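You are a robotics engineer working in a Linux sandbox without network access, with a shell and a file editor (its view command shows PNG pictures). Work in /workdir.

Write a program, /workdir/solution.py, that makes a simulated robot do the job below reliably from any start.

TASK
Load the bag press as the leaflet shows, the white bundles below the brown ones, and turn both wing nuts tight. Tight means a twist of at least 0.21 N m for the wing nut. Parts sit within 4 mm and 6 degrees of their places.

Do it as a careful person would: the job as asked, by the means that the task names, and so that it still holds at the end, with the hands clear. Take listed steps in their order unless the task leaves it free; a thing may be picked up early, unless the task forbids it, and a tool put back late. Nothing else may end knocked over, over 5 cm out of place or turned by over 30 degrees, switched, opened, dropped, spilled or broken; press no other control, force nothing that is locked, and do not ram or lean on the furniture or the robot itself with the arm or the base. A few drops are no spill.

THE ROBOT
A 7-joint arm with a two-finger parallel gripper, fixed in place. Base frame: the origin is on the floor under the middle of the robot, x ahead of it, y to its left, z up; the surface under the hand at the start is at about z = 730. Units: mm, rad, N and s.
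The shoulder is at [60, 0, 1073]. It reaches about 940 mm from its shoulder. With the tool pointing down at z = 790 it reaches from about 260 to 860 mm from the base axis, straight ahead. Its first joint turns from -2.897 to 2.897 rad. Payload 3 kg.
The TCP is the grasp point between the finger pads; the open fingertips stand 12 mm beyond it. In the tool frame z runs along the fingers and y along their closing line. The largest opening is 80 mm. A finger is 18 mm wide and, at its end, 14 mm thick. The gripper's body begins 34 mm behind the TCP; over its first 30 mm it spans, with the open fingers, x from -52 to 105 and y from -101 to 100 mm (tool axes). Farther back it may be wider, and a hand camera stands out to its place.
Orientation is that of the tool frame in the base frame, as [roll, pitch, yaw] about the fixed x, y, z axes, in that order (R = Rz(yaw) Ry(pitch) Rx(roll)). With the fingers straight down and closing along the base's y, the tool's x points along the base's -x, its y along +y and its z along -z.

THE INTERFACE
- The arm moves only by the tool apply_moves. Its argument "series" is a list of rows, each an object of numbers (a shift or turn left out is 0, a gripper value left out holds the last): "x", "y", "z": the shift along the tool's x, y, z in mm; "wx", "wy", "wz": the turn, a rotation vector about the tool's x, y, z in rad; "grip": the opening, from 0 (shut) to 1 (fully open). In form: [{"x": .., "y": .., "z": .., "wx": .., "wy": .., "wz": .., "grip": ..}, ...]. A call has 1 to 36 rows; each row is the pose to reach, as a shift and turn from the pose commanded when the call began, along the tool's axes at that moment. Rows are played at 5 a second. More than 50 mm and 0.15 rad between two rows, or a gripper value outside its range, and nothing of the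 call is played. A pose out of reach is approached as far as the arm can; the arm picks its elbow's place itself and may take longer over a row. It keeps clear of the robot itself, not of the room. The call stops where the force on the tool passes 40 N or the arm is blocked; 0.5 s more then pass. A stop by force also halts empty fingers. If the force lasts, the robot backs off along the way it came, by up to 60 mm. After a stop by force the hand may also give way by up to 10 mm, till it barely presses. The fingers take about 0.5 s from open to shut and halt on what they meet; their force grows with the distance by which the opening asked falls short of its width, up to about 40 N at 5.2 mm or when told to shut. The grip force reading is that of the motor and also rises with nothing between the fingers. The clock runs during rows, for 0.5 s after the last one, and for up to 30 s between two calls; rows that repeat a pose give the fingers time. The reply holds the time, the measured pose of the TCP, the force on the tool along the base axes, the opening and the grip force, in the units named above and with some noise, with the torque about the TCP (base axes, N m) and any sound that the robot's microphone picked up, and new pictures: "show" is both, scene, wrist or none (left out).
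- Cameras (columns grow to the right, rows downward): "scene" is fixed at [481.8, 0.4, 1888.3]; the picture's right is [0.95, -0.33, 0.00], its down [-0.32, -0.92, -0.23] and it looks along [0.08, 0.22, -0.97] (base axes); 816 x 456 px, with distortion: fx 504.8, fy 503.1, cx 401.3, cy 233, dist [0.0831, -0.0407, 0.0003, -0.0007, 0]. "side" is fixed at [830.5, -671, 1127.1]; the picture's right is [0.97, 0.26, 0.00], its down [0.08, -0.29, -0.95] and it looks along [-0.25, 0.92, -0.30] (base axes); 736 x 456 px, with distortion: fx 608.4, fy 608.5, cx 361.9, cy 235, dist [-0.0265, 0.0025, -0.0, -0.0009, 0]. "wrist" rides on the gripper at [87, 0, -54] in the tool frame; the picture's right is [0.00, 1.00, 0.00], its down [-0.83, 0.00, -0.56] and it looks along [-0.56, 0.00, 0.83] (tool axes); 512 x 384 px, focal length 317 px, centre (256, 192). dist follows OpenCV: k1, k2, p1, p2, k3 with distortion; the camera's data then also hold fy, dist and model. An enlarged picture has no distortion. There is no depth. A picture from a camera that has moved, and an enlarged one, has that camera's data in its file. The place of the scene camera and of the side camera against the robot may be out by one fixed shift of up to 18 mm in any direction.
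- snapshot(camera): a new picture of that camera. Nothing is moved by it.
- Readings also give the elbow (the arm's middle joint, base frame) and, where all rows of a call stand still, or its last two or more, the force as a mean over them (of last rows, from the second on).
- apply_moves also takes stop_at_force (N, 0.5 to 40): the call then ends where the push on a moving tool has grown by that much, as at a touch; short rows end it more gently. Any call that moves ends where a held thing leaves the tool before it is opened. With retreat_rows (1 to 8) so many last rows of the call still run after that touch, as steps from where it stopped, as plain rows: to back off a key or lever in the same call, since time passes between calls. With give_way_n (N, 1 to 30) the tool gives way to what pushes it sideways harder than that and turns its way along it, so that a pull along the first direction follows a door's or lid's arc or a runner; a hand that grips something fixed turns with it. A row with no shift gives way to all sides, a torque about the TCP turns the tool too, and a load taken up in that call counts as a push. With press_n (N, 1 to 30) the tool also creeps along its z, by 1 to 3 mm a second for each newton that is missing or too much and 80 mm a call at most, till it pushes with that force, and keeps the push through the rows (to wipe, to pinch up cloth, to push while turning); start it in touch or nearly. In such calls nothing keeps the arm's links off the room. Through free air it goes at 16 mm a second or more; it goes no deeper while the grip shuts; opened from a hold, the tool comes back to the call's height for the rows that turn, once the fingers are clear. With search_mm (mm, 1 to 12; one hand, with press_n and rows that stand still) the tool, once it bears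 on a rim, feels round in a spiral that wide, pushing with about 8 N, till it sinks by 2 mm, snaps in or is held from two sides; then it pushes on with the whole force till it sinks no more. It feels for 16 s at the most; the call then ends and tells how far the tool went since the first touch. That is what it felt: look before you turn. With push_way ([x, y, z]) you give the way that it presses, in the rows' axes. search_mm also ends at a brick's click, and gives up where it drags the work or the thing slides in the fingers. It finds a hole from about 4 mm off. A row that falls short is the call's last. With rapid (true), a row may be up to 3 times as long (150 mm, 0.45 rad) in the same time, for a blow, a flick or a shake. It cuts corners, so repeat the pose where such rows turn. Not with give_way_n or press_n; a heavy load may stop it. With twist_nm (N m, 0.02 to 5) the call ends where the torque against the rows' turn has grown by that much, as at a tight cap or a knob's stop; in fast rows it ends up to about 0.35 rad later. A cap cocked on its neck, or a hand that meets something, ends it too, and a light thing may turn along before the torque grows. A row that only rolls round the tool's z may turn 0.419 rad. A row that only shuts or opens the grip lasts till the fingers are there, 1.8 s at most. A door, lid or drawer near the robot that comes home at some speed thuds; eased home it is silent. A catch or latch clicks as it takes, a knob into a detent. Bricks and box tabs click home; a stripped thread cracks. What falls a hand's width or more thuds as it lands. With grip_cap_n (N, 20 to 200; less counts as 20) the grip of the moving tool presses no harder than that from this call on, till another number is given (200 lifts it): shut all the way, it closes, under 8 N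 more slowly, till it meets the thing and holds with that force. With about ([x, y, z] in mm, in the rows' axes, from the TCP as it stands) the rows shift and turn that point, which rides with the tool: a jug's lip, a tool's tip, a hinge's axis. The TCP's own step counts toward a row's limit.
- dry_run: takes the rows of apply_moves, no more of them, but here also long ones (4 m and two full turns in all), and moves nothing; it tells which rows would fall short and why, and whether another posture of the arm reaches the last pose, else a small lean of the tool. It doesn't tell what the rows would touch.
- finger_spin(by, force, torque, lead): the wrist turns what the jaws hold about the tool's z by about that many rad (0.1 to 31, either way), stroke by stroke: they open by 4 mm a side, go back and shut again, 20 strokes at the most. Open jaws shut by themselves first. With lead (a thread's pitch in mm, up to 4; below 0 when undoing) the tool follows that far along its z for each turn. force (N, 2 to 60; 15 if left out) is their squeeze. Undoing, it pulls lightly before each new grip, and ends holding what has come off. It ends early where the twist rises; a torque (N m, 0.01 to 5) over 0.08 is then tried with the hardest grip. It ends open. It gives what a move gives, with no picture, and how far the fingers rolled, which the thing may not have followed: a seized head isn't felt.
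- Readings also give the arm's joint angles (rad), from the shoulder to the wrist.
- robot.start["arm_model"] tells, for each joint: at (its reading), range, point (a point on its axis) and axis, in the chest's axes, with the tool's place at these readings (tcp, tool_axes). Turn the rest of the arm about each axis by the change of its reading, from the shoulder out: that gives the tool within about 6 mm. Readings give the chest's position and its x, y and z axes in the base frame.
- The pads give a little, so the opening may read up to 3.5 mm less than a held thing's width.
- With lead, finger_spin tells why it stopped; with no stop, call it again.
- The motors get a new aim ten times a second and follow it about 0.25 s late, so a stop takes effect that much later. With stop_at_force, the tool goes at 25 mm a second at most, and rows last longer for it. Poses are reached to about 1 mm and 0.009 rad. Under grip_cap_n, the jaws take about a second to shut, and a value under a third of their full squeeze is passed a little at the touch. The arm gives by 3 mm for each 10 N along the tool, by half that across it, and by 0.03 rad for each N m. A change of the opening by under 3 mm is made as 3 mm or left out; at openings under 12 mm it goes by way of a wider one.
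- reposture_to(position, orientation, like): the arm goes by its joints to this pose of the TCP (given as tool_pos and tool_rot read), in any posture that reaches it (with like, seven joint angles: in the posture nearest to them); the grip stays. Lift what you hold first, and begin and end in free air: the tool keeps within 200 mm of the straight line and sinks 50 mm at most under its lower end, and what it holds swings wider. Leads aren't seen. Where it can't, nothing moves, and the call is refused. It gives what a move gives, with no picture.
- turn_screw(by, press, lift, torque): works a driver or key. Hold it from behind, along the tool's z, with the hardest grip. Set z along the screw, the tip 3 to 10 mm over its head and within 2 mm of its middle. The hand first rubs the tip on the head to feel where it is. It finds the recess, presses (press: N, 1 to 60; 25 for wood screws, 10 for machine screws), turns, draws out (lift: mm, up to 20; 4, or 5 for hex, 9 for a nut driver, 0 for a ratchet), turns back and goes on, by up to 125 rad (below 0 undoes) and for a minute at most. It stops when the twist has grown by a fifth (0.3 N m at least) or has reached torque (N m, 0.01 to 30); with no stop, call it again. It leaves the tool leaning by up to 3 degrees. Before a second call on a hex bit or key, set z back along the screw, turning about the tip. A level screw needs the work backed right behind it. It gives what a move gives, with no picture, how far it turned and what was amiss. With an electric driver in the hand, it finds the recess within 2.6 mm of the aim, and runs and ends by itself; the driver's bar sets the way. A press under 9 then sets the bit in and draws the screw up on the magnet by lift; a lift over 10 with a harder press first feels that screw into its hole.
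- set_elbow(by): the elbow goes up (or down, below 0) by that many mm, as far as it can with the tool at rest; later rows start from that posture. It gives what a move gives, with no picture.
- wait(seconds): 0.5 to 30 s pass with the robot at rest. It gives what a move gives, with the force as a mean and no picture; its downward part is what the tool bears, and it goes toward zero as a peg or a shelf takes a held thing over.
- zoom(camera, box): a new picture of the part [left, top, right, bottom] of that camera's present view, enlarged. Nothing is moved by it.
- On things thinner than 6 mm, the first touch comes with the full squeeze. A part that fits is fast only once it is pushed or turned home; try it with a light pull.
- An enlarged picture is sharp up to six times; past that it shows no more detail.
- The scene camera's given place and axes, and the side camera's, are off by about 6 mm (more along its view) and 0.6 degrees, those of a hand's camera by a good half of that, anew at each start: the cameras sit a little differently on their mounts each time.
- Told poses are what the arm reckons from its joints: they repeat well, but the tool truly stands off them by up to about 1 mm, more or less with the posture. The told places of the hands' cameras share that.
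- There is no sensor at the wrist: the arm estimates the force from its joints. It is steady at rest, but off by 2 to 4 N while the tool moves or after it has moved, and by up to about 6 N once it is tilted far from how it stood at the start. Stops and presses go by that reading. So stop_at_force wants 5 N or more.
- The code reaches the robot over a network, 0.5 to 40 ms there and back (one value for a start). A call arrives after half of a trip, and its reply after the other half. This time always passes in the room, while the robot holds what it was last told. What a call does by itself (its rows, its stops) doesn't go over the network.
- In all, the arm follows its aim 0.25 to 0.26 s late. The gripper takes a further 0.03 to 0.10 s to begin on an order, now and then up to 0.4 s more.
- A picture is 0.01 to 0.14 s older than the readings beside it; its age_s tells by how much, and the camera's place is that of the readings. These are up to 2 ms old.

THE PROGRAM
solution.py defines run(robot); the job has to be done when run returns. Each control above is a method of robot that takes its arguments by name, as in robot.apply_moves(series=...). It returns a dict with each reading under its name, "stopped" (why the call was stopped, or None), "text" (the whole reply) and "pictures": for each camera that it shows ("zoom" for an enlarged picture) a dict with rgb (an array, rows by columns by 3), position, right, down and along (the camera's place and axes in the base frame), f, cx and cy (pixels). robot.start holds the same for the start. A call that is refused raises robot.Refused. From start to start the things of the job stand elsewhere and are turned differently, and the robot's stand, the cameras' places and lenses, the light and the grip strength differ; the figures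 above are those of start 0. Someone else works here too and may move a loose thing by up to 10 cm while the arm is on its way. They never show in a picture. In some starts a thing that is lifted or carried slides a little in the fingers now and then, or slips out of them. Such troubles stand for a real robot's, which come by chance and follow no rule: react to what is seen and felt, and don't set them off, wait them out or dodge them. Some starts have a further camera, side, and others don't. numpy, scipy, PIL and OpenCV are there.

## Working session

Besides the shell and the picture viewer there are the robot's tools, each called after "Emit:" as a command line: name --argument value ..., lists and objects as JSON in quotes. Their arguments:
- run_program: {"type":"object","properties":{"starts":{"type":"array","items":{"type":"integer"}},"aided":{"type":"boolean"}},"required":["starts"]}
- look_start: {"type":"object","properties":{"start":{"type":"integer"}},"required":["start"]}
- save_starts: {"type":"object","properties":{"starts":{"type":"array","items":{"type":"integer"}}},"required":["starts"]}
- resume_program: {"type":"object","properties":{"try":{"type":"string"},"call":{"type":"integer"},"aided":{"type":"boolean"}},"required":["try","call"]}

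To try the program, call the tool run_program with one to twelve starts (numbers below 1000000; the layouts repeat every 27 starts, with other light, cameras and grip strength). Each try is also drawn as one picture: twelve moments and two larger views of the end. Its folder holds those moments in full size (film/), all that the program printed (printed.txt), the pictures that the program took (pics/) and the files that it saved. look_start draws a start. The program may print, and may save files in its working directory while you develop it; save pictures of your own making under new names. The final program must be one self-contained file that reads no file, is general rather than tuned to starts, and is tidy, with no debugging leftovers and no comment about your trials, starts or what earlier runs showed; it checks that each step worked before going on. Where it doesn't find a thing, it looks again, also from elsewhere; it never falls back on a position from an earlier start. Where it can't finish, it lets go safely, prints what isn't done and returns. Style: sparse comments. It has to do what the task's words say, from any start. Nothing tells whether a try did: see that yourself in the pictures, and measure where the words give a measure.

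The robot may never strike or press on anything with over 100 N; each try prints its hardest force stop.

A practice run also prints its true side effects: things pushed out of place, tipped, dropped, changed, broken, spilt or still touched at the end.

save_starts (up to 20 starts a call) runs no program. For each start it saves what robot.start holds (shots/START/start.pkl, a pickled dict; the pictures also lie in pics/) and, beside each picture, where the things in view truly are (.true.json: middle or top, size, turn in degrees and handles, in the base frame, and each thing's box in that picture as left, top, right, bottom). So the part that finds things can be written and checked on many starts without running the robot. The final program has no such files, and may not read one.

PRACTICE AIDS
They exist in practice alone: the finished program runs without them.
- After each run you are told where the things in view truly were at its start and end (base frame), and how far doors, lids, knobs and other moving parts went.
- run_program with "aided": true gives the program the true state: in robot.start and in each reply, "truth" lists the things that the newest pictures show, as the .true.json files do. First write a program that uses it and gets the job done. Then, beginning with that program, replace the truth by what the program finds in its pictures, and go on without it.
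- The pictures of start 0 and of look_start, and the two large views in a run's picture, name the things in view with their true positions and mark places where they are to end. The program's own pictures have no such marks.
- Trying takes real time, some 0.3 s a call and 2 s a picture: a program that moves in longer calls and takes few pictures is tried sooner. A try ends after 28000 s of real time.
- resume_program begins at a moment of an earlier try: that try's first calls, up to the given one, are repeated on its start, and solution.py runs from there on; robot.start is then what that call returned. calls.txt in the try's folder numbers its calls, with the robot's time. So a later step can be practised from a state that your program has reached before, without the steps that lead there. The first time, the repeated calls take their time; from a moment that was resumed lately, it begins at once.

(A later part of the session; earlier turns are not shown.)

```bash
cd /workdir; cat src/g_plan.py src/h_hand.py
```

```text
# ---------------------------------------------------------------- planning

CARRY = TABLE + 195
HOP = 70.0


@dataclass
class Grasp:
    tool: Pose
    opening: float
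    width: tuple
    pitch: float = 0.0


def pressing_poses(point, angle, upright=False):
    """Tool poses with the shut fingertips on the point. Only upright ones touch it with their pads."""
    for pitch, turn in product((0,) if upright else (0, 25, -25, 35, 15, -15), range(0, 360, 15)):
        R = hand_at(angle + radians(turn), radians(pitch))
        yield Pose(point - R @ [-9 * np.sign(pitch), 0, 12], R)


def pinch(points):
    """For a thing's points in the tool frame: the middle of what the fingers would close on, and the risk of a slip."""
    def between(aside, deeper):
        return points[(np.abs(points[:, 0] - aside) < 9) & (points[:, 2] < 12 + deeper)]

    held, shifted = between(0, 0), [between(*shift) for shift in ((-1.5, 0), (1.5, 0), (0, -1.5), (0, 1.5))]
    if min(map(len, shifted)) < 12:
        return 0.0, math.inf
    low, high = held[:, 1].min(), held[:, 1].max()
    left, right = held[held[:, 1] < low + 0.7, ::2], held[held[:, 1] > high - 0.7, ::2]
    slant = np.linalg.norm(left[:, None] - right, axis=-1).min() / max(high - low, 3)
    a, b, c, d = (np.ptp(part[:, 1]) for part in shifted)
    return (low + high) / 2, slant + (abs(a - b) + abs(c - d)) / 6


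class Planner:
    def __init__(self, arm, camera, room):
        self.arm, self.chain, self.camera, self.room = arm, arm.chain, camera, room

    def leeway(self, pose):
        """The room that the wrist and the forearm have left at this pose; below 0 where it is out of reach."""
        joints = self.chain.solve(pose)
        if joints is None:
            return -math.inf
        return clearance(self.chain.limbs(joints), self.room.press() + self.room.of("leaflet")) - LIMB_RADIUS

    def reaches(self, *poses):
        return all(self.leeway(pose) > 3 for pose in poses)

    def roll_to(self, pose):
        return abs(self.chain.roll_of(pose) - self.arm.joints[6])

    def best(self, options, but, enough=4.0, least=0.0):
        """Of (cost, grasp) pairs, the cheapest grasp that is in reach and has room; a tight one costs more."""
        rated = []
        for cost, grasp in sorted(options, key=lambda pair: pair[0]):
            if rated and cost >= min(rated)[0]:
                break
            spare = self.chain.slack(grasp.tool) / 2 - 0.5
            for above in (0, 9, 18):
                if spare >= least:
                    spare = min(spare, self.room.spare(grasp.tool.shifted(above * UP), grasp.opening, but))
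            if spare >= least:
                spare = min(spare, self.leeway(grasp.tool) / 2, self.leeway(grasp.tool.lifted_to(CARRY)))
            if spare >= least:
                rated.append((cost + 5 * max(0, enough - spare), len(rated), grasp))
        return min(rated)[2] if rated else None

    def passable(self, path, load, things, margin):
        cloud = np.vstack([BODY[::3], load])
        return all(clearance(pose.place(cloud), things) > margin and self.chain.solve(pose, 0.03) is not None
                   for pose in path)

    def route(self, goal, load):
        """An arc to the goal; by way of the nearer part of the table where the direct one is tight."""
        start, chain = self.arm.aim, self.chain
        cloud, things = np.vstack([BODY[::3], load]), self.room.of("leaflet")
        tight = min(20, *(clearance(pose.place(cloud), things) for pose in (start, goal))) - 1
        path = self.arm.sweep(start, goal)
        for radius in (660, 540):
            if self.passable(path, load, things, tight):
                break
            near = [Pose(chain.polar(chain.azimuth(pose.p), min(chain.radius(pose.p), radius), max(pose.p[2], CARRY)),
                         hand_at(chain.azimuth(pose.p) + pi - chain.roll_of(pose))) for pose in (start, goal)]
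            stops = [start, *near, goal]
            path = [pose for a, b in zip(stops, stops[1:]) for pose in self.arm.sweep(a, b)]
        return path

    def low_route(self, goal, load):
        """An arc close over the table, if nothing stands in its way."""
        path = self.arm.sweep(self.arm.aim, goal)
        over_table = all(pose.place(BODY)[:, 2].min() > TABLE + 25 and self.leeway(pose) > 15 for pose in path)
        return path if over_table and self.passable(path, load, self.room.obstacles(), 15) else None

    def viewpoints(self, point, angles=(), ahead=0.0):
        """Poses with the point in sight of the hand's camera, at these headings first."""
        chain = self.chain
        azimuth, z = chain.azimuth(point), max(CARRY, point[2] + 170)
        poses = sorted((Pose(at_height(point + ahead * way(a), z), hand_at(a)) for a in angles), key=self.roll_to)
        near = chain.polar(azimuth, min(chain.radius(point), 775), z)
        poses += [Pose(near, hand_at(azimuth + radians(turn))) for turn in (180, 250, 110, 300, 215, 145, 360)]
        for pose in map(self.room.off_the_walls, poses):
            clear = self.room.spare(pose, 80) > 5 and not self.room.hidden(point, self.camera.pose_at(pose).p)
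            if clear and self.reaches(pose):
                yield pose

    def slab_grasps(self, slab, shifts, pitches=(0,), leans=(0,), lifts=(0,)):
        """A lean points the fingers outward across the slab, to reach farther."""
        for end, pitch, lean, opening in product((0, pi), np.radians(pitches), np.radians(leans), (68, 62)):
            along = slab.pose @ frame(yaw=end)
            R = hand_at(0, pitch) @ rotation([lean * -np.sign(along.local(self.chain.shoulder)[1]), 0, 0])
            depth = -(fingers(opening) @ R[2]).min()
            width = (40, 56) if "bundle" in slab.kind else (52, 58.5 + 10 * lean)
            for shift, lift in product(shifts, lifts):
                tool = along @ Pose(np.array([-shift, -9 * R[1, 2], 1.5 + lift + depth]), R)
                cost = 0.2 * abs(shift - 20) + 15 * abs(pitch) + 80 * lean + lift + 68 - opening
                yield cost + 0.3 * self.roll_to(tool), Grasp(tool, opening, width, pitch)

    def slab_grasp(self, slab, but, least=0.0):
        """The hand holds it off its middle, to fit between the studs with its camera."""
        shifts = (20, 30, 40, 0, -20, -40) if slab.kind == "beam" else (20, 30, 40)
        return self.best(self.slab_grasps(slab, shifts), but, least=least)

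    def awkward_grasp(self, slab, but, least=0.0, lifts=(0,)):
        """Any hold that will do to move a slab."""
        leans = (0, *{"beam": (6, 11), "board": ()}.get(slab.kind, (7,))) if self.far_out(slab) else (0,)
        grasps = self.slab_grasps(slab, range(-60, 61, 20), (0, 12, -12, 24, -24, 34), leans, lifts)
        return self.best(grasps, but, least=least)

    def far_out(self, slab):
        return self.chain.slack(Pose(slab.pose.p + 20 * UP, hand_at(0))) < 10

    def can_press(self, tool, slab):
        return self.chain.slack(tool) > 4 and self.room.spare(tool, 0, slab) > 0 and self.reaches(tool)

    def pull_down(self, slab):
        """A tool pose with the shut fingers on a leaning slab, and a shift that draws it off its prop."""
        (x, y, z), normal = SIZES[slab.kind], slab.pose.R[:, 2]
        edge = np.sign(slab.pose.R[2, 1]) * (abs(slab.pose.R[2, 1]) > 0.8)
        footprint = slab.pose.place(skin_of(slab.kind)) * [1, 1, 0] + (TABLE + 5) * UP
        options = []
        for turn, along in product(range(0, 360, 30), (0, -0.2, 0.2, -0.35, 0.35)):
            shift = 60 * way(heading(normal) + radians(turn))
            path = footprint + np.outer([0.25, 1], shift)[:, None]
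            blocked = sum((gaps_to(path, thing) < 0).mean() * (1 if thing in self.room.of(*ORDER) else 3)
                          for thing in self.room.obstacles(slab))
            cost = 200 * blocked + 0.1 * abs(wrap(turn, 360)) + 30 * abs(along)
            cost -= min(self.room.inside(slab.pose.p + shift), 30)
            point = slab.pose.place([along * x, edge * y / 2, z - abs(edge) * z / 2])
            options.append((cost, len(options), point, shift))
        for _, _, point, shift in sorted(options):
            for tool in pressing_poses(point, slab.pose.yaw):
                if self.can_press(tool, slab) and self.can_press(tool.shifted(shift), slab):
                    return tool, shift
        raise Trouble(f"there is no room to get at the {slab.kind}")

    def drag(self, slab, upright):
        """A tool pose with the shut fingers on a slab, and shifts that slide it toward where it can be gripped."""
        x, y, z = SIZES[slab.kind]
        for along, across in product((0, -0.3, 0.3), repeat=2):
            tools = list(pressing_poses(slab.pose.place([along * x, across * y, z]), slab.pose.yaw, upright))
            tool, shifts = self.slide_path(slab, tools)
            if tool:
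                return (tool, shifts) if shifts else None
        return None

    def slide_path(self, slab, tools, step=12):
        """Searches a grid for the best way; gives the tool pose that goes farthest along it, and its shifts.

        Where there is no other way, the slab may nudge loose slabs aside.
        """
        room, others = self.room, self.room.obstacles(slab)
        fixed = [thing for thing in others if thing not in room.of(*ORDER)]
        outline = slab.pose.place(skin_of(slab.kind))

        def shift(node):
            return yawed(slab.pose.yaw) @ [*node, 0] * step

        @cache
        def works(tool, node):
            return self.can_press(tools[tool].shifted(shift(node)), slab)

        tight = min(6, clearance(outline, others) - 2)
        edge = min(25, room.inside(slab.pose.p)) - 25
        queue, done, path, limit = [(0.0, [(0, 0)])], set(), [], 150
        while queue and queue[0][0] < limit:
            cost, nodes = heapq.heappop(queue)
            node = nodes[-1]
            if node in done:
                continue
            done.add(node)
            moved, gap = Thing(slab.kind, slab.pose.shifted(shift(node))), clearance(outline + shift(node), others)
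            if gap < -10 or clearance(outline + shift(node), fixed) < tight or room.inside(moved.pose.p) < edge:
                continue
            if not any(all(works(tool, node) for node in nodes[-2:]) for tool in range(len(tools))):
                continue
            if len(nodes) > 1 and self.slab_grasp(moved, slab, least=5):
                path = nodes
                break
            if not path and self.awkward_grasp(moved, slab, least=2 * (len(nodes) > 1)):
                path, limit = nodes, cost + 14
            for i, j in product((-1, 0, 1), repeat=2):
                more = math.hypot(i, j) * (1 + max(0, 18 - gap) / 8 + 6 * (gap < tight))
                heapq.heappush(queue, (cost + more, nodes + [(node[0] + i, node[1] + j)]))
        legs = [len(list(takewhile(partial(works, tool), path[:14]))) for tool in range(len(tools))]
        return tools[np.argmax(legs)] if path else None, [shift(node) for node in path[1:max(legs)]]

    def washer_grasp(self, washer):
        """On the rest it lies on a rib, which the fingertips may only pass by its sides."""
        rests = self.room.of("rest") if TABLE + 12 < washer.pose.p[2] < TABLE + 20 else []
        along = rests[0].pose.yaw if rests else 0.0
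        options = []
        for turn, pitch in product(range(0, 360, 10), np.radians([0, 8, -8, 15, -15])):
            askew = abs(wrap(turn - 90, 180)) * bool(rests)
            sunk = rests and askew <= 30
            R = hand_at(along + radians(turn), pitch)
            if sunk:
                tool = Pose(washer.pose.p + 2 * UP - 8 * R[:, 2], R)
            else:
                tool = Pose(washer.pose.p + 0.8 * UP - R @ [-7 * np.sign(pitch), 0, 12], R)
            cost = 5 * (not sunk) + 60 * abs(pitch) + 0.05 * askew + 0.3 * self.roll_to(tool)
            options.append((cost, Grasp(tool, 40, (26, 32), pitch)))
        return self.best(options, washer)

    def over_nut(self, nut, point, angle, pitch):
        """With the fingertips just clear of what the nut lies on."""
        floor = underside(nut) if underside(nut) > TABLE + 5 else TABLE
        return Pose(at_height(point, floor + 1.6 + tip_depth(pitch)), hand_at(angle, pitch))

    def raising_grasp(self, nut, but):
        """A lying nut, by its wing tips and from its upper side."""
        options = []
        pitches = ((pi, 42), (pi, 35), (0, -26), (pi, 30), (0, -20)) if tilt_of(nut) < 1.75 else ((pi, 10), (0, -10))
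        for turn, pitch in pitches:
            tool = self.over_nut(nut, nut.pose.place([0, 0, 19]), heading(nut.pose.R[:, 2]) + turn, radians(pitch))
            options.append((len(options), Grasp(tool, 62, (45, 52), radians(pitch))))
        return self.best(options, but, enough=2)

    def loose_grasp(self, nut):
        """Any hold that will do to move a nut."""
        span, points = heading(nut.pose.R[:, 1]), nut.pose.place(nut_skin())
        options = []
        for turn, pitch, off in product(range(0, 360, 10), (0, 15, -15, 25, -28, 32, 38, 44), range(-24, 25, 4)):
            angle = span + radians(turn)
            tool = self.over_nut(nut, middle_of(nut) + off * way(angle), angle, radians(pitch))
            local = tool.local(points)
            middle, risk = pinch(local)
            if risk < math.inf:
                opening = min(80, 2 * np.abs(local[:, 1] - middle).max() + 13)
                grasp = Grasp(tool @ frame(y=middle), opening, (1.2, 54), radians(pitch))
                off_the_pads = max(abs(local[:, 0].mean()), local[:, 2].mean() - 3)
                options.append((20 * min(risk, 0.8) + 4 * off_the_pads + 0.2 * abs(pitch), grasp))
        return self.best(options, nut, enough=3)

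    def standing_grasp(self, nut):
        options = []
        for end in (0, pi):
            tool = Pose(nut.pose.place([0, 0, 19]), hand_at(nut.pose.yaw + end))
            options.append((self.roll_to(tool), Grasp(tool, 62, (45, 52))))
        return self.best(options, nut)

    def suits_nut(self, nut):
        """Whether a nut that is let go like this can be taken the next step on."""
        if tilt_of(nut) > radians(45):
            return self.raising_grasp(nut, None)
        return self.standing_grasp(Thing("nut", frame(*nut.pose.p[:2], TABLE, heading(nut.pose.R[:, 1]) - pi / 2)))

    def free_spots(self):
        """Places with room around them; those far from the table's edges first, in case something falls."""
        chain, room = self.chain, self.room
        azimuth = chain.azimuth(room.bed.p)
        spots = [chain.polar(azimuth + radians(turn), radius, TABLE + 5)
                 for turn in range(-60, 61, 3) for radius in range(400, 751, 25)]
        rated = []
        for spot in spots:
            gap, inside = clearance(spot, room.obstacles()), room.inside(spot)
            if gap > 40 and inside > 25:
                effort = 0.2 * abs(chain.radius(spot) - 580) + 0.15 * length(spot - self.arm.pose.p)
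                space = min(gap, 70) + min(clearance(spot, room.press()), 140) + min(inside, 160)
                rated.append((effort - space, len(rated), spot))
        return [spot for _, _, spot in sorted(rated)]

    def setting_down(self, held, pitch, opening, suits=lambda thing: True):
        """A tool pose with this pitch that lays the held thing on a free spot."""
        cloud, corners = skin_of(held.kind), skin_of(held.kind, 300)
        hanging = Thing(held.kind, Pose(0 * UP, hand_at(0, pitch)) @ held.pose)
        z = TABLE + max(1.6 + tip_depth(pitch), -underside(hanging))
        for spot in self.free_spots():
            poses = [Pose(at_height(spot, z), hand_at(radians(turn), pitch)) for turn in range(0, 360, 15)]
            for tool in sorted(poses, key=self.roll_to):
                laid = Thing(held.kind, tool @ held.pose)
                within = min(map(self.room.inside, laid.pose.place(corners)))
                if within < 5 or clearance(laid.pose.place(cloud), self.room.obstacles()) < 15:
                    continue
                easy = all(self.chain.solve(pose, 0.25) is not None for pose in (tool, tool.lifted_to(CARRY)))
                if easy and self.room.spare(tool.shifted(6 * UP), opening) > 0 and suits(laid):
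                    return tool
        raise Trouble("no free place on the table")


# ---------------------------------------------------------------- moving and holding

class Hand:
    """held is posed in the tool frame."""

    def __init__(self, arm, plan, room):
        self.arm, self.plan, self.room = arm, plan, room
        self.held = self.grasp = None

    def rise(self, z=CARRY):
        arm = self.arm
        if arm.aim.p[2] < z - 2 and not arm.line(arm.aim.lifted_to(z)):
            self.check_hold()
            arm.move(arm.aim.lifted_to(z))
        self.check_hold()

    def load(self):
        return self.held.pose.place(skin_of(self.held.kind, 25)) if self.held else fingers(80)

    def fly(self, goal, opening=None):
        """Goes to the goal, or to the carrying height over it."""
        self.rise()
        self.arm.travel(self.plan.route(goal.lifted_to(max(CARRY, goal.p[2])), self.load()), opening)
        self.check_hold()

    def holds(self):
        low, high = self.grasp.width
        return low < self.arm.opening < high

    def check_hold(self):
        if self.held and not self.holds():
            raise Trouble(f"the {self.held.kind} slipped out")

    def hover(self, grasp, gap):
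        self.fly(grasp.tool, grasp.opening)
        self.arm.settle(grasp.tool.shifted(gap * UP))

    def take(self, thing, grasp):
        """From the hover over it."""
        arm = self.arm
        if not arm.lower(grasp.tool.p[2], 8) and arm.pose.p[2] > grasp.tool.p[2] + 2:
            tips = arm.pose.place([(0, side * (grasp.opening / 2 + 7), 12) for side in (-1, 1)])
            self.room.things += [Thing("snag", frame(*tip - 12 * UP, arm.pose.yaw)) for tip in tips]
            raise Trouble(f"the hand met something over the {thing.kind}")
        arm.grip(0, grip_cap_n=28 if "bundle" in thing.kind else 200)
        self.grasp = grasp
        if not self.holds():
            arm.grip(grasp.opening)
            raise Trouble(f"the grip missed the {thing.kind}")
        self.room.forget(thing)
        pose = arm.pose.inverse() @ thing.pose
        self.held = Thing(thing.kind, pose.shifted([0, -middle_of(Thing(thing.kind, pose))[1], 0]))

    def release(self):
        self.arm.grip(min(80, max(self.grasp.opening, self.arm.opening + 14)))
        held, self.held = self.held, None
        return Thing(held.kind, self.arm.pose @ held.pose)

    def set_down(self, tool):
        """A nut is kept low, as it would bounce far."""
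        low = None
        if self.held.kind == "nut":
            self.rise(self.arm.aim.p[2] + HOP)
            low = self.plan.low_route(tool.shifted(HOP * UP), np.vstack([self.load(), fingers(50)]))
        if low:
            self.arm.travel(low)
        else:
            self.fly(tool)
        self.arm.move(tool.shifted(30 * UP))
        self.check_hold()
        self.arm.lower(tool.p[2], 7, 16)
        self.check_hold()
        if self.arm.pose.p[2] > tool.p[2] + (15 if self.held.kind in COLOUR_OF else 6):
            self.room.add(Thing("metal", frame(*tool.p[:2], TABLE), 0.5))
            raise Trouble(f"something lies where the {self.held.kind} was to go")
        self.arm.ease_off()
        thing = self.release()
        self.room.add(thing)
        self.rise()
        return thing

    def slide(self, shifts, depth):
        """Feels for a slab under the shut fingers, presses lightly on it and draws it along, slowly."""
        arm = self.arm
        if arm.lower(arm.aim.p[2] - depth, 6, depth):
            raise Trouble("the fingers found nothing to press on")
        stops = [arm.aim.lifted_to(arm.pose.p[2] - 3).shifted(shift) for shift in [0 * UP, *shifts]]
        arm.line(stops[0], 0.8)
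        arm.play([pose for a, b in zip(stops, stops[1:]) for pose in a.steps_to(b, 1.6)] + stops[-1:], stop_at_force=20)

    def drag(self, slab, tool, shifts):
        self.fly(tool, 0)
        self.arm.move(tool.shifted(22 * UP))
        self.slide(shifts, 29)
        slab.pose = slab.pose.shifted(at_height(self.arm.pose.p - tool.p, 0))
        self.rise()

    def pull_down(self, tool, shift):
        """Draws a leaning slab off its prop, in stretches, since it sinks on the way."""
        self.fly(tool, 0)
        self.arm.move(tool.shifted(22 * UP))
        for _ in range(4):
            self.slide([shift / 4], 34)
            self.rise(self.arm.pose.p[2] + 5)
        self.rise()
```

```bash
cd /workdir; cat src/i_eyes.py
```

```text
# ---------------------------------------------------------------- looking

def outline_of(kind):
    return {"washer": washer_outline, "nut": nut_outline}.get(kind, lambda eye: slab_outline(kind, eye))


def stands(nut):
    return tilt_of(nut) < radians(25)


def lies_level(nut):
    """With both wing tips at one height."""
    return tilt_of(nut) > radians(78) and abs(nut.pose.R[2, 1]) < 0.15


class Eyes:
    def __init__(self, robot, hand):
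        self.hand, self.arm, self.plan, self.room = hand, hand.arm, hand.plan, hand.room
        self.chain, self.wrist = self.arm.chain, self.plan.camera
        self.scene = Camera(robot, "scene")
        first = View(robot.start["pictures"]["scene"])
        self.middle = first.on_level(first.middle, TABLE)
        self.table_tone = None
        self.skews = cycle((0, 0.4, -0.4))

    def park(self, other_side=False):
        """Takes the arm out of the scene camera's way."""
        middle = self.chain.azimuth(self.room.bed.p if self.room.bed else self.middle)
        side = -1 if (middle > 0) != other_side else 1
        azimuth = np.clip(middle + side * radians(82), -radians(105), radians(105))
        self.hand.fly(Pose(self.chain.polar(azimuth, 340, TABLE + 350), hand_at(azimuth + pi)), 80)

    def wanted(self):
        """How many of each slab lie about."""
        placed = [part.kind for part in self.room.press()]
        return {kind: (ORDER.count(kind) or 1) - placed.count(kind) for kind in COLOUR_OF}

    def likely(self, view):
        """Tells things that may be parts from what only looks like one. Small ones may have bounced far."""
        room = self.room

        def test(thing):
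            on_table = room.area is None or room.inside(thing.pose.p) > (-100 if thing.kind in COLOUR_OF else -250)
            in_reach = 260 < self.chain.radius(thing.pose.p) < 960
            stayed = thing.kind != "rest" or all(length(rest.pose.p - thing.pose.p) < 30 for rest in room.of("rest"))
            return on_table and in_reach and stayed and not room.hidden(middle_of(thing), view.pose.p)

        return test

    def read_scene(self, view):
        room, likely = self.room, self.likely(view)
        slabs = find_all_slabs(view, self.middle, 900, 3, self.wanted(), likely, 0.25)
        room.things = (find_leaflet(view, self.middle) or room.of("leaflet")) + slabs
        room.things += filter(likely, find_metal(view, self.middle, 900, 2, room.things + room.press()))

    def survey(self, other_side=False):
        self.park(other_side)
        view = self.scene.snapshot()
        self.read_scene(view)
        return view

    def slabs_in(self, view, middle):
        return find_all_slabs(view, middle, 330, 2, self.wanted(), self.likely(view), 0.5)

    def wide_views(self, point, turns):
        """From about these headings, taken against the way from the robot to the point."""
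        for turn in turns:
            angles = [self.chain.azimuth(point) + turn]
            for pose in islice(self.plan.viewpoints(at_height(point, TABLE + 120), angles, 90), 1):
                self.hand.fly(pose, 80)
                yield self.wrist.snapshot()

    def look_around(self, point, turn=pi):
        room = self.room
        for view in self.wide_views(point, [turn]):
            for slab in self.slabs_in(view, point):
                room.add(slab)
            metal = find_metal(view, point, 300, 1.25, room.things + room.press())
            for beam in (part for part in room.press() if part.kind == "beam"):
                on_top = find_metal(view, beam.pose.p, 150, 1.25, [], room.seat(0)[2])
                metal += [thing for thing in on_top if over(beam, thing.pose.p, 0)]
            studs = view.project([room.stud(-1), room.stud(1)])
            for thing in filter(self.likely(view), metal):
                apart = np.linalg.norm(studs - view.project(middle_of(thing)), axis=1).min() > 20
                if apart and clearance(middle_of(thing), room.of("washer", "nut")) > 8:
                    room.add(thing)

    def get_bearings(self):
        """Finds the press and the parts, and calibrates both cameras on them."""
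        room = self.room
        room.things, room.bed, room.area = [], None, None
        self.scene.base = self.wrist.base = self.wrist.mount = frame()
        for other_side in (False, True):
            scene = self.survey(other_side)
            if room.of("bed"):
                break
        else:
            raise Trouble("the press isn't to be found")
        seen = [thing for thing in room.things if thing.kind in COLOUR_OF]
        room.bed = rough = room.of("bed")[0].pose
        room.things = room.of("leaflet")
        views = self.calibrate()
        self.table_tone = views[0].table_tone()
        pairs = [(rough.p, room.bed.p)]
        for view in views:
            for slab, old in product(self.slabs_in(view, room.bed.p), seen):
                if slab.kind == old.kind and length(slab.pose.p - room.bed.p - old.pose.p + rough.p) < 20:
                    pairs.append((old.pose.p, slab.pose.p))
        self.register(scene, pairs)
        self.read_scene(self.scene.corrected(scene))
        room.mark_area(Plan(scene, room.bed.p, 1000, TABLE, 4), self.chain.shoulder)

    def register(self, view, pairs):
        """Shifts, turns and raises the scene camera so that it sees things where they were measured."""
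        seen, measured = (np.array([complex(*p[:2]) for p in side]) for side in zip(*pairs))
        a, b = seen - seen.mean(), measured - measured.mean()
        gain = (np.vdot(a, b) + 1e4) / (np.vdot(a, a) + 1e4)
        eye, R = view.told.p, yawed(np.angle(gain))
        foot = measured.mean() + gain * (complex(*eye[:2]) - seen.mean())
        self.scene.base = Pose(np.array([foot.real, foot.imag, TABLE + abs(gain) * (eye[2] - TABLE)]) - R @ eye, R)

    def along_bed(self):
        """Both headings, the handier first."""
        bed = self.room.bed
        return sorted((bed.yaw, bed.yaw + pi), key=lambda angle: self.plan.roll_to(Pose(bed.p, hand_at(angle))))

    def calibrate(self):
        """Looks at the studs from far and near, and from opposite sides; gives two wide views of the bed."""
        arm, room, wrist = self.arm, self.room, self.wrist
        wide, looks, offsets, skew = [], [], [], next(self.skews)

        def look(end):
            view = wrist.zoom(room.stud(end), 22)
            looks.append((end, view))
            offsets.append(view.told.p - (arm.pose @ wrist.eye).p)

        for angle in self.chain.azimuth(room.bed.p) + skew + np.array([pi, 0]):
            self.hand.fly(Pose(at_height(room.bed.p + 80 * way(angle), TABLE + 290), hand_at(angle)), 80)
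            wide.append(wrist.snapshot())
            guesses = [room.bed] + [bed.pose for bed in find_slabs(wide[-1], "bed", room.bed.p, 300, 2, 1)]
            bed, share = max((refit_slab(wide[-1], "bed", guess) for guess in guesses), key=lambda pair: pair[1])
            if share < 0.45:
                raise Trouble("the press isn't where it seemed to be")
            room.bed = frame(*bed.p[:2], TABLE, room.bed.yaw + wrap(bed.yaw - room.bed.yaw, pi))
            for end in (-1, 1):
                look(end)
        self.adjust(looks, 15)
        for angle in np.add(self.along_bed(), skew):
            for end in (-1, 1):
                tip = room.stud(end)
                self.hand.fly(Pose(tip + 60 * UP - 45 * way(angle), hand_at(angle)))
                look(end)
                arm.move(Pose(tip + 22 * UP, hand_at(angle)))
                look(end)
        wrist.base = frame(*-np.mean(offsets, axis=0))
        self.adjust(looks, 12)
        if self.adjust(looks, 3) < 0.7:
            raise Trouble("the hand's camera couldn't be calibrated")
        return [wrist.corrected(view) for view in wide]

    def adjust(self, looks, reach):
        """Fits the bed's pose and the camera's mount to the looks at the studs; gives the share that agree."""
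        bed, wrist = self.room.bed, self.wrist
        sightings = []
        for end, view in looks:
            tip, share = fit_stud(wrist.corrected(view), self.room.stud(end), reach)
            ray = view.pose.local(tip.p)
            if share > 0.35:
                sightings.append((wrist.base @ view.told, [end * STUD_X, 0, STUD_HEIGHT], ray[:2] / ray[2]))
        spread = np.array([30, 30, 0.7, 0.2, 4, 4, 5, 0.01, 0.01, 0.01])

        def poses(x):
            return bed.lifted_to(TABLE) @ frame(*x[:4]), frame().nudged(x[4:])

        def misses(x):
            placed, mount = poses(x)
            tips = [((told @ mount).local(placed.place(tip)), ray) for told, tip, ray in sightings]
            return np.concatenate([x / spread] + [(tip[:2] - ray * tip[2]) / 0.3 for tip, ray in tips])

        fit = least_squares(misses, np.zeros(10), x_scale=spread, loss="soft_l1", f_scale=2)
        fit = least_squares(misses, fit.x, x_scale=spread, loss="cauchy", f_scale=2)
        self.room.bed, wrist.mount = poses(fit.x)
        return np.sum(0.3 * np.linalg.norm(fit.fun[10:].reshape(-1, 2), axis=1) < 0.8) / len(looks)

    def over_stud(self, end, angle, radius):
        tip = self.room.stud(end)
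        self.hand.fly(Pose(tip + 70 * UP - 55 * way(angle), hand_at(angle)), 80)
        return self.wrist.zoom(tip, radius)

    def stud_tip(self, end, angle):
        pose, share = fit_stud(self.over_stud(end, angle, 18), self.room.stud(end), 8)
        return pose.p if share > 0.55 else None

    def find_bed(self):
        """For when the press has been moved: looks for its topmost long part."""
        room = self.room
        part = [part for part in room.parts if part.kind in ("bed", "board", "beam")][-1]
        angle = self.along_bed()[0]
        self.hand.fly(Pose(at_height(room.bed.p + 40 * way(angle), part.pose.p[2] + TABLE + 320), hand_at(angle)), 80)
        view = self.wrist.snapshot()
        guesses = [room.bed @ part.pose @ frame(yaw=radians(turn)) for turn in range(-44, 45, 2)]
        found = search_edges(view, outline_of(part.kind), guesses, 120, 2)[:4]
        pose, share = max((fit_slab(view, part.kind, pose) for _, pose in found), key=lambda pair: pair[1])
        if share > 0.55:
            room.bed = pose.lifted_to(room.bed.p[2])

    def find_studs(self):
        """Measures again where the press stands."""
        room = self.room
        for _ in range(2):
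            angle = self.along_bed()[0]
            a, b = (self.stud_tip(end, angle) for end in (-1, 1))
            if a is not None and b is not None and abs(length(b - a) - 2 * STUD_X) < 2:
                room.bed = Pose(at_height((a + b) / 2, room.bed.p[2]), yawed(heading(b - a)))
                return
            self.find_bed()
        raise Trouble("the studs aren't to be seen")

    def find_stud(self, end):
        """The same, for work at one stud."""
        room = self.room
        for angle in self.along_bed():
            tip = self.stud_tip(end, angle)
            if tip is not None:
                room.bed = room.bed.shifted(tip - room.stud(end))
                return
            self.find_bed()
        raise Trouble("the stud isn't to be seen")

    def look_along(self, slab, skip=0):
        top = slab.pose.place([0, 0, SIZES[slab.kind][2]])
        angles = slab.pose.yaw, slab.pose.yaw + pi
        poses = list(islice(self.plan.viewpoints(top + UP, angles, SIZES[slab.kind][0] / 2 - 50), skip + 1))
        if not poses:
            raise Trouble(f"there is no place to look at the {slab.kind} from")
        self.hand.fly(poses[-1], 80)
        return self.wrist.snapshot()

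    def measure_slab(self, slab):
        """Looks till it is found where it was expected; None if it isn't there."""
        room, failures = self.room, 0
        for _ in range(4):
            room.forget(slab)
            view = self.look_along(slab, failures)
            found = self.slabs_in(view, slab.pose.p)
            for thing in found:
                room.add(thing)
            near = [thing for thing in found if thing.kind == slab.kind and length(thing.pose.p - slab.pose.p) < 150]
            if not near:
                near = self.by_edges(view, slab)
            if not near:
                failures += 1
                if failures == 2:
                    break
                continue
            expected, slab = slab.pose, min(near, key=lambda thing: length(thing.pose.p - slab.pose.p))
            if length(slab.pose.p - expected.p) < 20 and abs(wrap(slab.pose.yaw - expected.yaw, pi)) < 0.15:
                return slab
        return None

    def by_edges(self, view, slab):
        """Where a slab touches something of its own colour, only its edges tell it."""
        pose, share = refit_slab(view, slab.kind, slab.pose)
        slab = Thing(slab.kind, pose.lifted_to(TABLE), share)
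        others = self.room.of(*COLOUR_OF) + self.room.press()
        if share < (0.55 if "bundle" in slab.kind else 0.75) or overlap(slab, others):
            return []
        if not has_colour(view, slab.kind, pose, self.table_tone):
            return []
        self.room.add(slab)
        return [slab]

    def fallen_slab(self, kind, point):
        """A slab near the point that leans on other things or lies on them, if there is one. Flat ones are noted."""
        room, turns = self.room, np.radians([180, 290, 70])
        others = [thing for thing in room.things if thing.kind in COLOUR_OF and thing.kind != kind]
        others += [part for part in room.press() if part.kind in COLOUR_OF]

        def flat(slab):
            return tilt_of(slab) < radians(2.5) and abs(underside(slab) - TABLE) < 4

        views, looks = list(self.wide_views(point, turns)), 0
        for slab in find_fallen(views, kind, at_height(point, TABLE), room.top(), self.table_tone):
            if slab.score < 0.48 or looks == 3:
                break
            if overlap(slab, others) or not TABLE - 5 < underside(slab) < TABLE + STUD_HEIGHT + 5:
                continue
            others.append(slab)
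            if not flat(slab):
                looks += 1
                slab = fit_fallen(list(self.wide_views(middle_of(slab), turns)), kind, slab.pose)
            if slab.score > 0.55 and flat(slab):
                room.add(Thing(kind, frame(*slab.pose.p[:2], TABLE, slab.pose.yaw), slab.score))
            elif slab.score > 0.55:
                room.things = [old for old in room.things if old.kind != kind or not over(slab, old.pose.p, 20)]
                return slab
        return None

    def identify(self, view, place):
        """The washer or nut near that place, if there is one."""
        point, floors = middle_of(place), self.room.floors(place.pose.p)
        base = min(floors, key=lambda z: abs(z - place.pose.p[2]))
        things = [Thing("nut", *fit_nut(view, point, 25, base)), Thing("washer", *fit_washer(view, point, 25, floors))]
        things = [thing for thing in things if thing.score > 0.45 and greyness(view, thing, self.table_tone) > 0.45]
        return max(things, key=lambda thing: thing.score, default=None)

    def measure_metal(self, place):
        """Tells a washer from a nut, and measures it from two sides; None if it is neither."""
        room, thing, views = self.room, place, []
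        room.forget(place)
        for pose in self.plan.viewpoints(middle_of(place) + 15 * UP):
            if views and pose.apart(self.arm.pose)[1] < 0.5:
                continue
            self.hand.fly(pose, 80)
            views.append(self.wrist.zoom(middle_of(thing), 50))
            if len(views) == 2:
                break
            thing = self.identify(views[0], place)
            if not thing:
                return None
        if not views:
            return None
        spread = [3, 3, 3, 0.15, 0.15, 0.15 * (thing.kind == "nut")]
        if thing.kind == "nut" and stands(thing):
            # Its sides mirror the table, so its tilt can't be told; it stands flat on its hub.
            floor = min(room.floors(thing.pose.p), key=lambda z: abs(z - thing.pose.p[2]))
            thing.pose = frame(*thing.pose.place(HUB_HEIGHT * UP)[:2], floor, thing.pose.yaw)
            spread = [3, 3, 1, 0, 0, 0.15]
        thing.pose, thing.score = fit_pose(views, outline_of(thing.kind), thing.pose, spread, [4, 3, 2, 1.5, 1, 0.8])
        if thing.score < 0.44 or min(length((thing.pose.p - room.stud(end))[:2]) for end in (-1, 1)) < 6:
            return None
        if tilt_of(thing) < radians(6):
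            thing.pose = frame(*thing.pose.p, thing.pose.yaw)
        # Depth is the least certain, so the part is slid along the line of sight onto what it lies on.
        rise = min(np.array(room.floors(middle_of(thing))) - underside(thing), key=abs)
        sight = np.mean([view.pose.p for view in views], axis=0) - middle_of(thing)
        if abs(rise) < 5.5:
            thing.pose = thing.pose.shifted(sight * rise / sight[2])
        room.add(thing)
        return thing

    def confirm_metal_near(self, slab):
        """A speck on the table may have been taken for a part that is in the way."""
        for place in self.room.obstacles():
            if place in self.room.of("metal") and gaps_to(place.pose.p, slab) < 100:
                self.measure_metal(place)

    def check(self, thing):
        """A last look from close above, which also places a bundle's end more exactly."""
        if thing.kind in COLOUR_OF:
            pose, share = fit_slab(self.wrist.snapshot(), thing.kind, thing.pose)
        else:
            view, spread = self.wrist.zoom(middle_of(thing), 32), [1.5, 1.5, 1.5, 0.03, 0.03, 0.03]
            pose, share = fit_pose([view], outline_of(thing.kind), thing.pose, spread, [3, 2.5, 2, 1.5, 1, 0.7])
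        if share < (0.55 if thing.kind in ("board", "beam") else 0.35) or length(pose.p - thing.pose.p) > 3.5:
            raise Trouble(f"the {thing.kind} isn't where it was")
        if "bundle" in thing.kind:
            thing.pose = thing.pose @ frame(thing.pose.local(pose.p)[0])

    def in_hand(self):
        """Measures how the held thing sits in the fingers, where it may have slid or tilted."""
        held, tool = self.hand.held, self.arm.pose
        if held.kind in COLOUR_OF:
            view, spread, reaches = self.wrist.snapshot(), [0, 1, 3, 0, 0.08, 0.02], [4, 3, 2, 1.2, 0.8, 0.5]
        else:
            tilt = 0.1 if held.kind == "washer" else 0.01
            view, spread, reaches = self.wrist.zoom(tool.p, 28), [2, 2, 2, tilt, tilt, 0], [2.5, 2, 1.5, 1, 0.7, 0.5]
        slides = [frame().nudged([0, 0, z, 0, pitch, 0]) for z, pitch in ((0, 0), (3, 0), (-3, 0), (0, 0.1), (0, -0.1))]
        fits = [fit_pose([view], outline_of(held.kind), tool @ slide @ held.pose, spread, reaches) for slide in slides]
        pose, share = max(fits, key=lambda pair: pair[1] - 0.04 * (pair is not fits[0]))
        if share > (0.48 if held.kind == "nut" else 0.75):
            held.pose = tool.inverse() @ pose
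        return share

    def top_slab(self, kind):
        """The best fit of a new slab of this kind on the stack, rated by its short edges."""
        expected = self.room.bed @ frame(z=self.room.top())
        view = self.look_along(Thing(kind, expected))
        guesses = [expected @ frame(yaw=radians(turn)) for turn in range(-30, 31, 2)]
        _, pose = search_edges(view, outline_of(kind), guesses, 30, 1.2)[0]
        pose, _ = fit_pose([view], outline_of(kind), pose, [4, 4, 1, 0, 0, 0.03], [3, 2, 1.5, 1.2])

        def cross_edges(eye):
            points, tangents = slab_outline(kind, eye)
            across = np.abs(tangents[:, 0]) < 1
            return points[across], tangents[across]

        _, share = fit_pose([view], cross_edges, pose, [0.1, 0, 0, 0, 0, 0], [1.2])
        return Thing(kind, pose, share)

    def washer_on(self, end):
        seat = self.room.seat(end)
        view = self.over_stud(end, self.along_bed()[0], 36)
        pose, share = fit_washer(view, seat, 6, [seat[2]])
        return share > 0.5 and length(pose.p - seat) < 4

    def nut_on(self, end):
        """The nut on a stud, if there is one."""
        room = self.room
        tip = room.stud(end)
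        view = self.over_stud(end, self.chain.azimuth(tip) + pi + 1.5, 40)
        guesses = [frame(*tip - depth * UP, radians(turn)) for depth in (3, 7, 11) for turn in range(0, 180, 6)]
        nut = Thing("nut", *best_fit(view, nut_outline, guesses, 8, 0.5, [2, 2, 3, 0, 0, 0.1], 5))
        if nut.score < 0.4 or greyness(view, nut, self.table_tone) < 0.45:
            return None
        sight = view.pose.p - nut.pose.p
        nut.pose = nut.pose.shifted(sight * (tip[2] - 9 - nut.pose.p[2]) / sight[2])
        room.bed = room.bed.shifted(at_height(nut.pose.p - tip, 0))
        return nut
```

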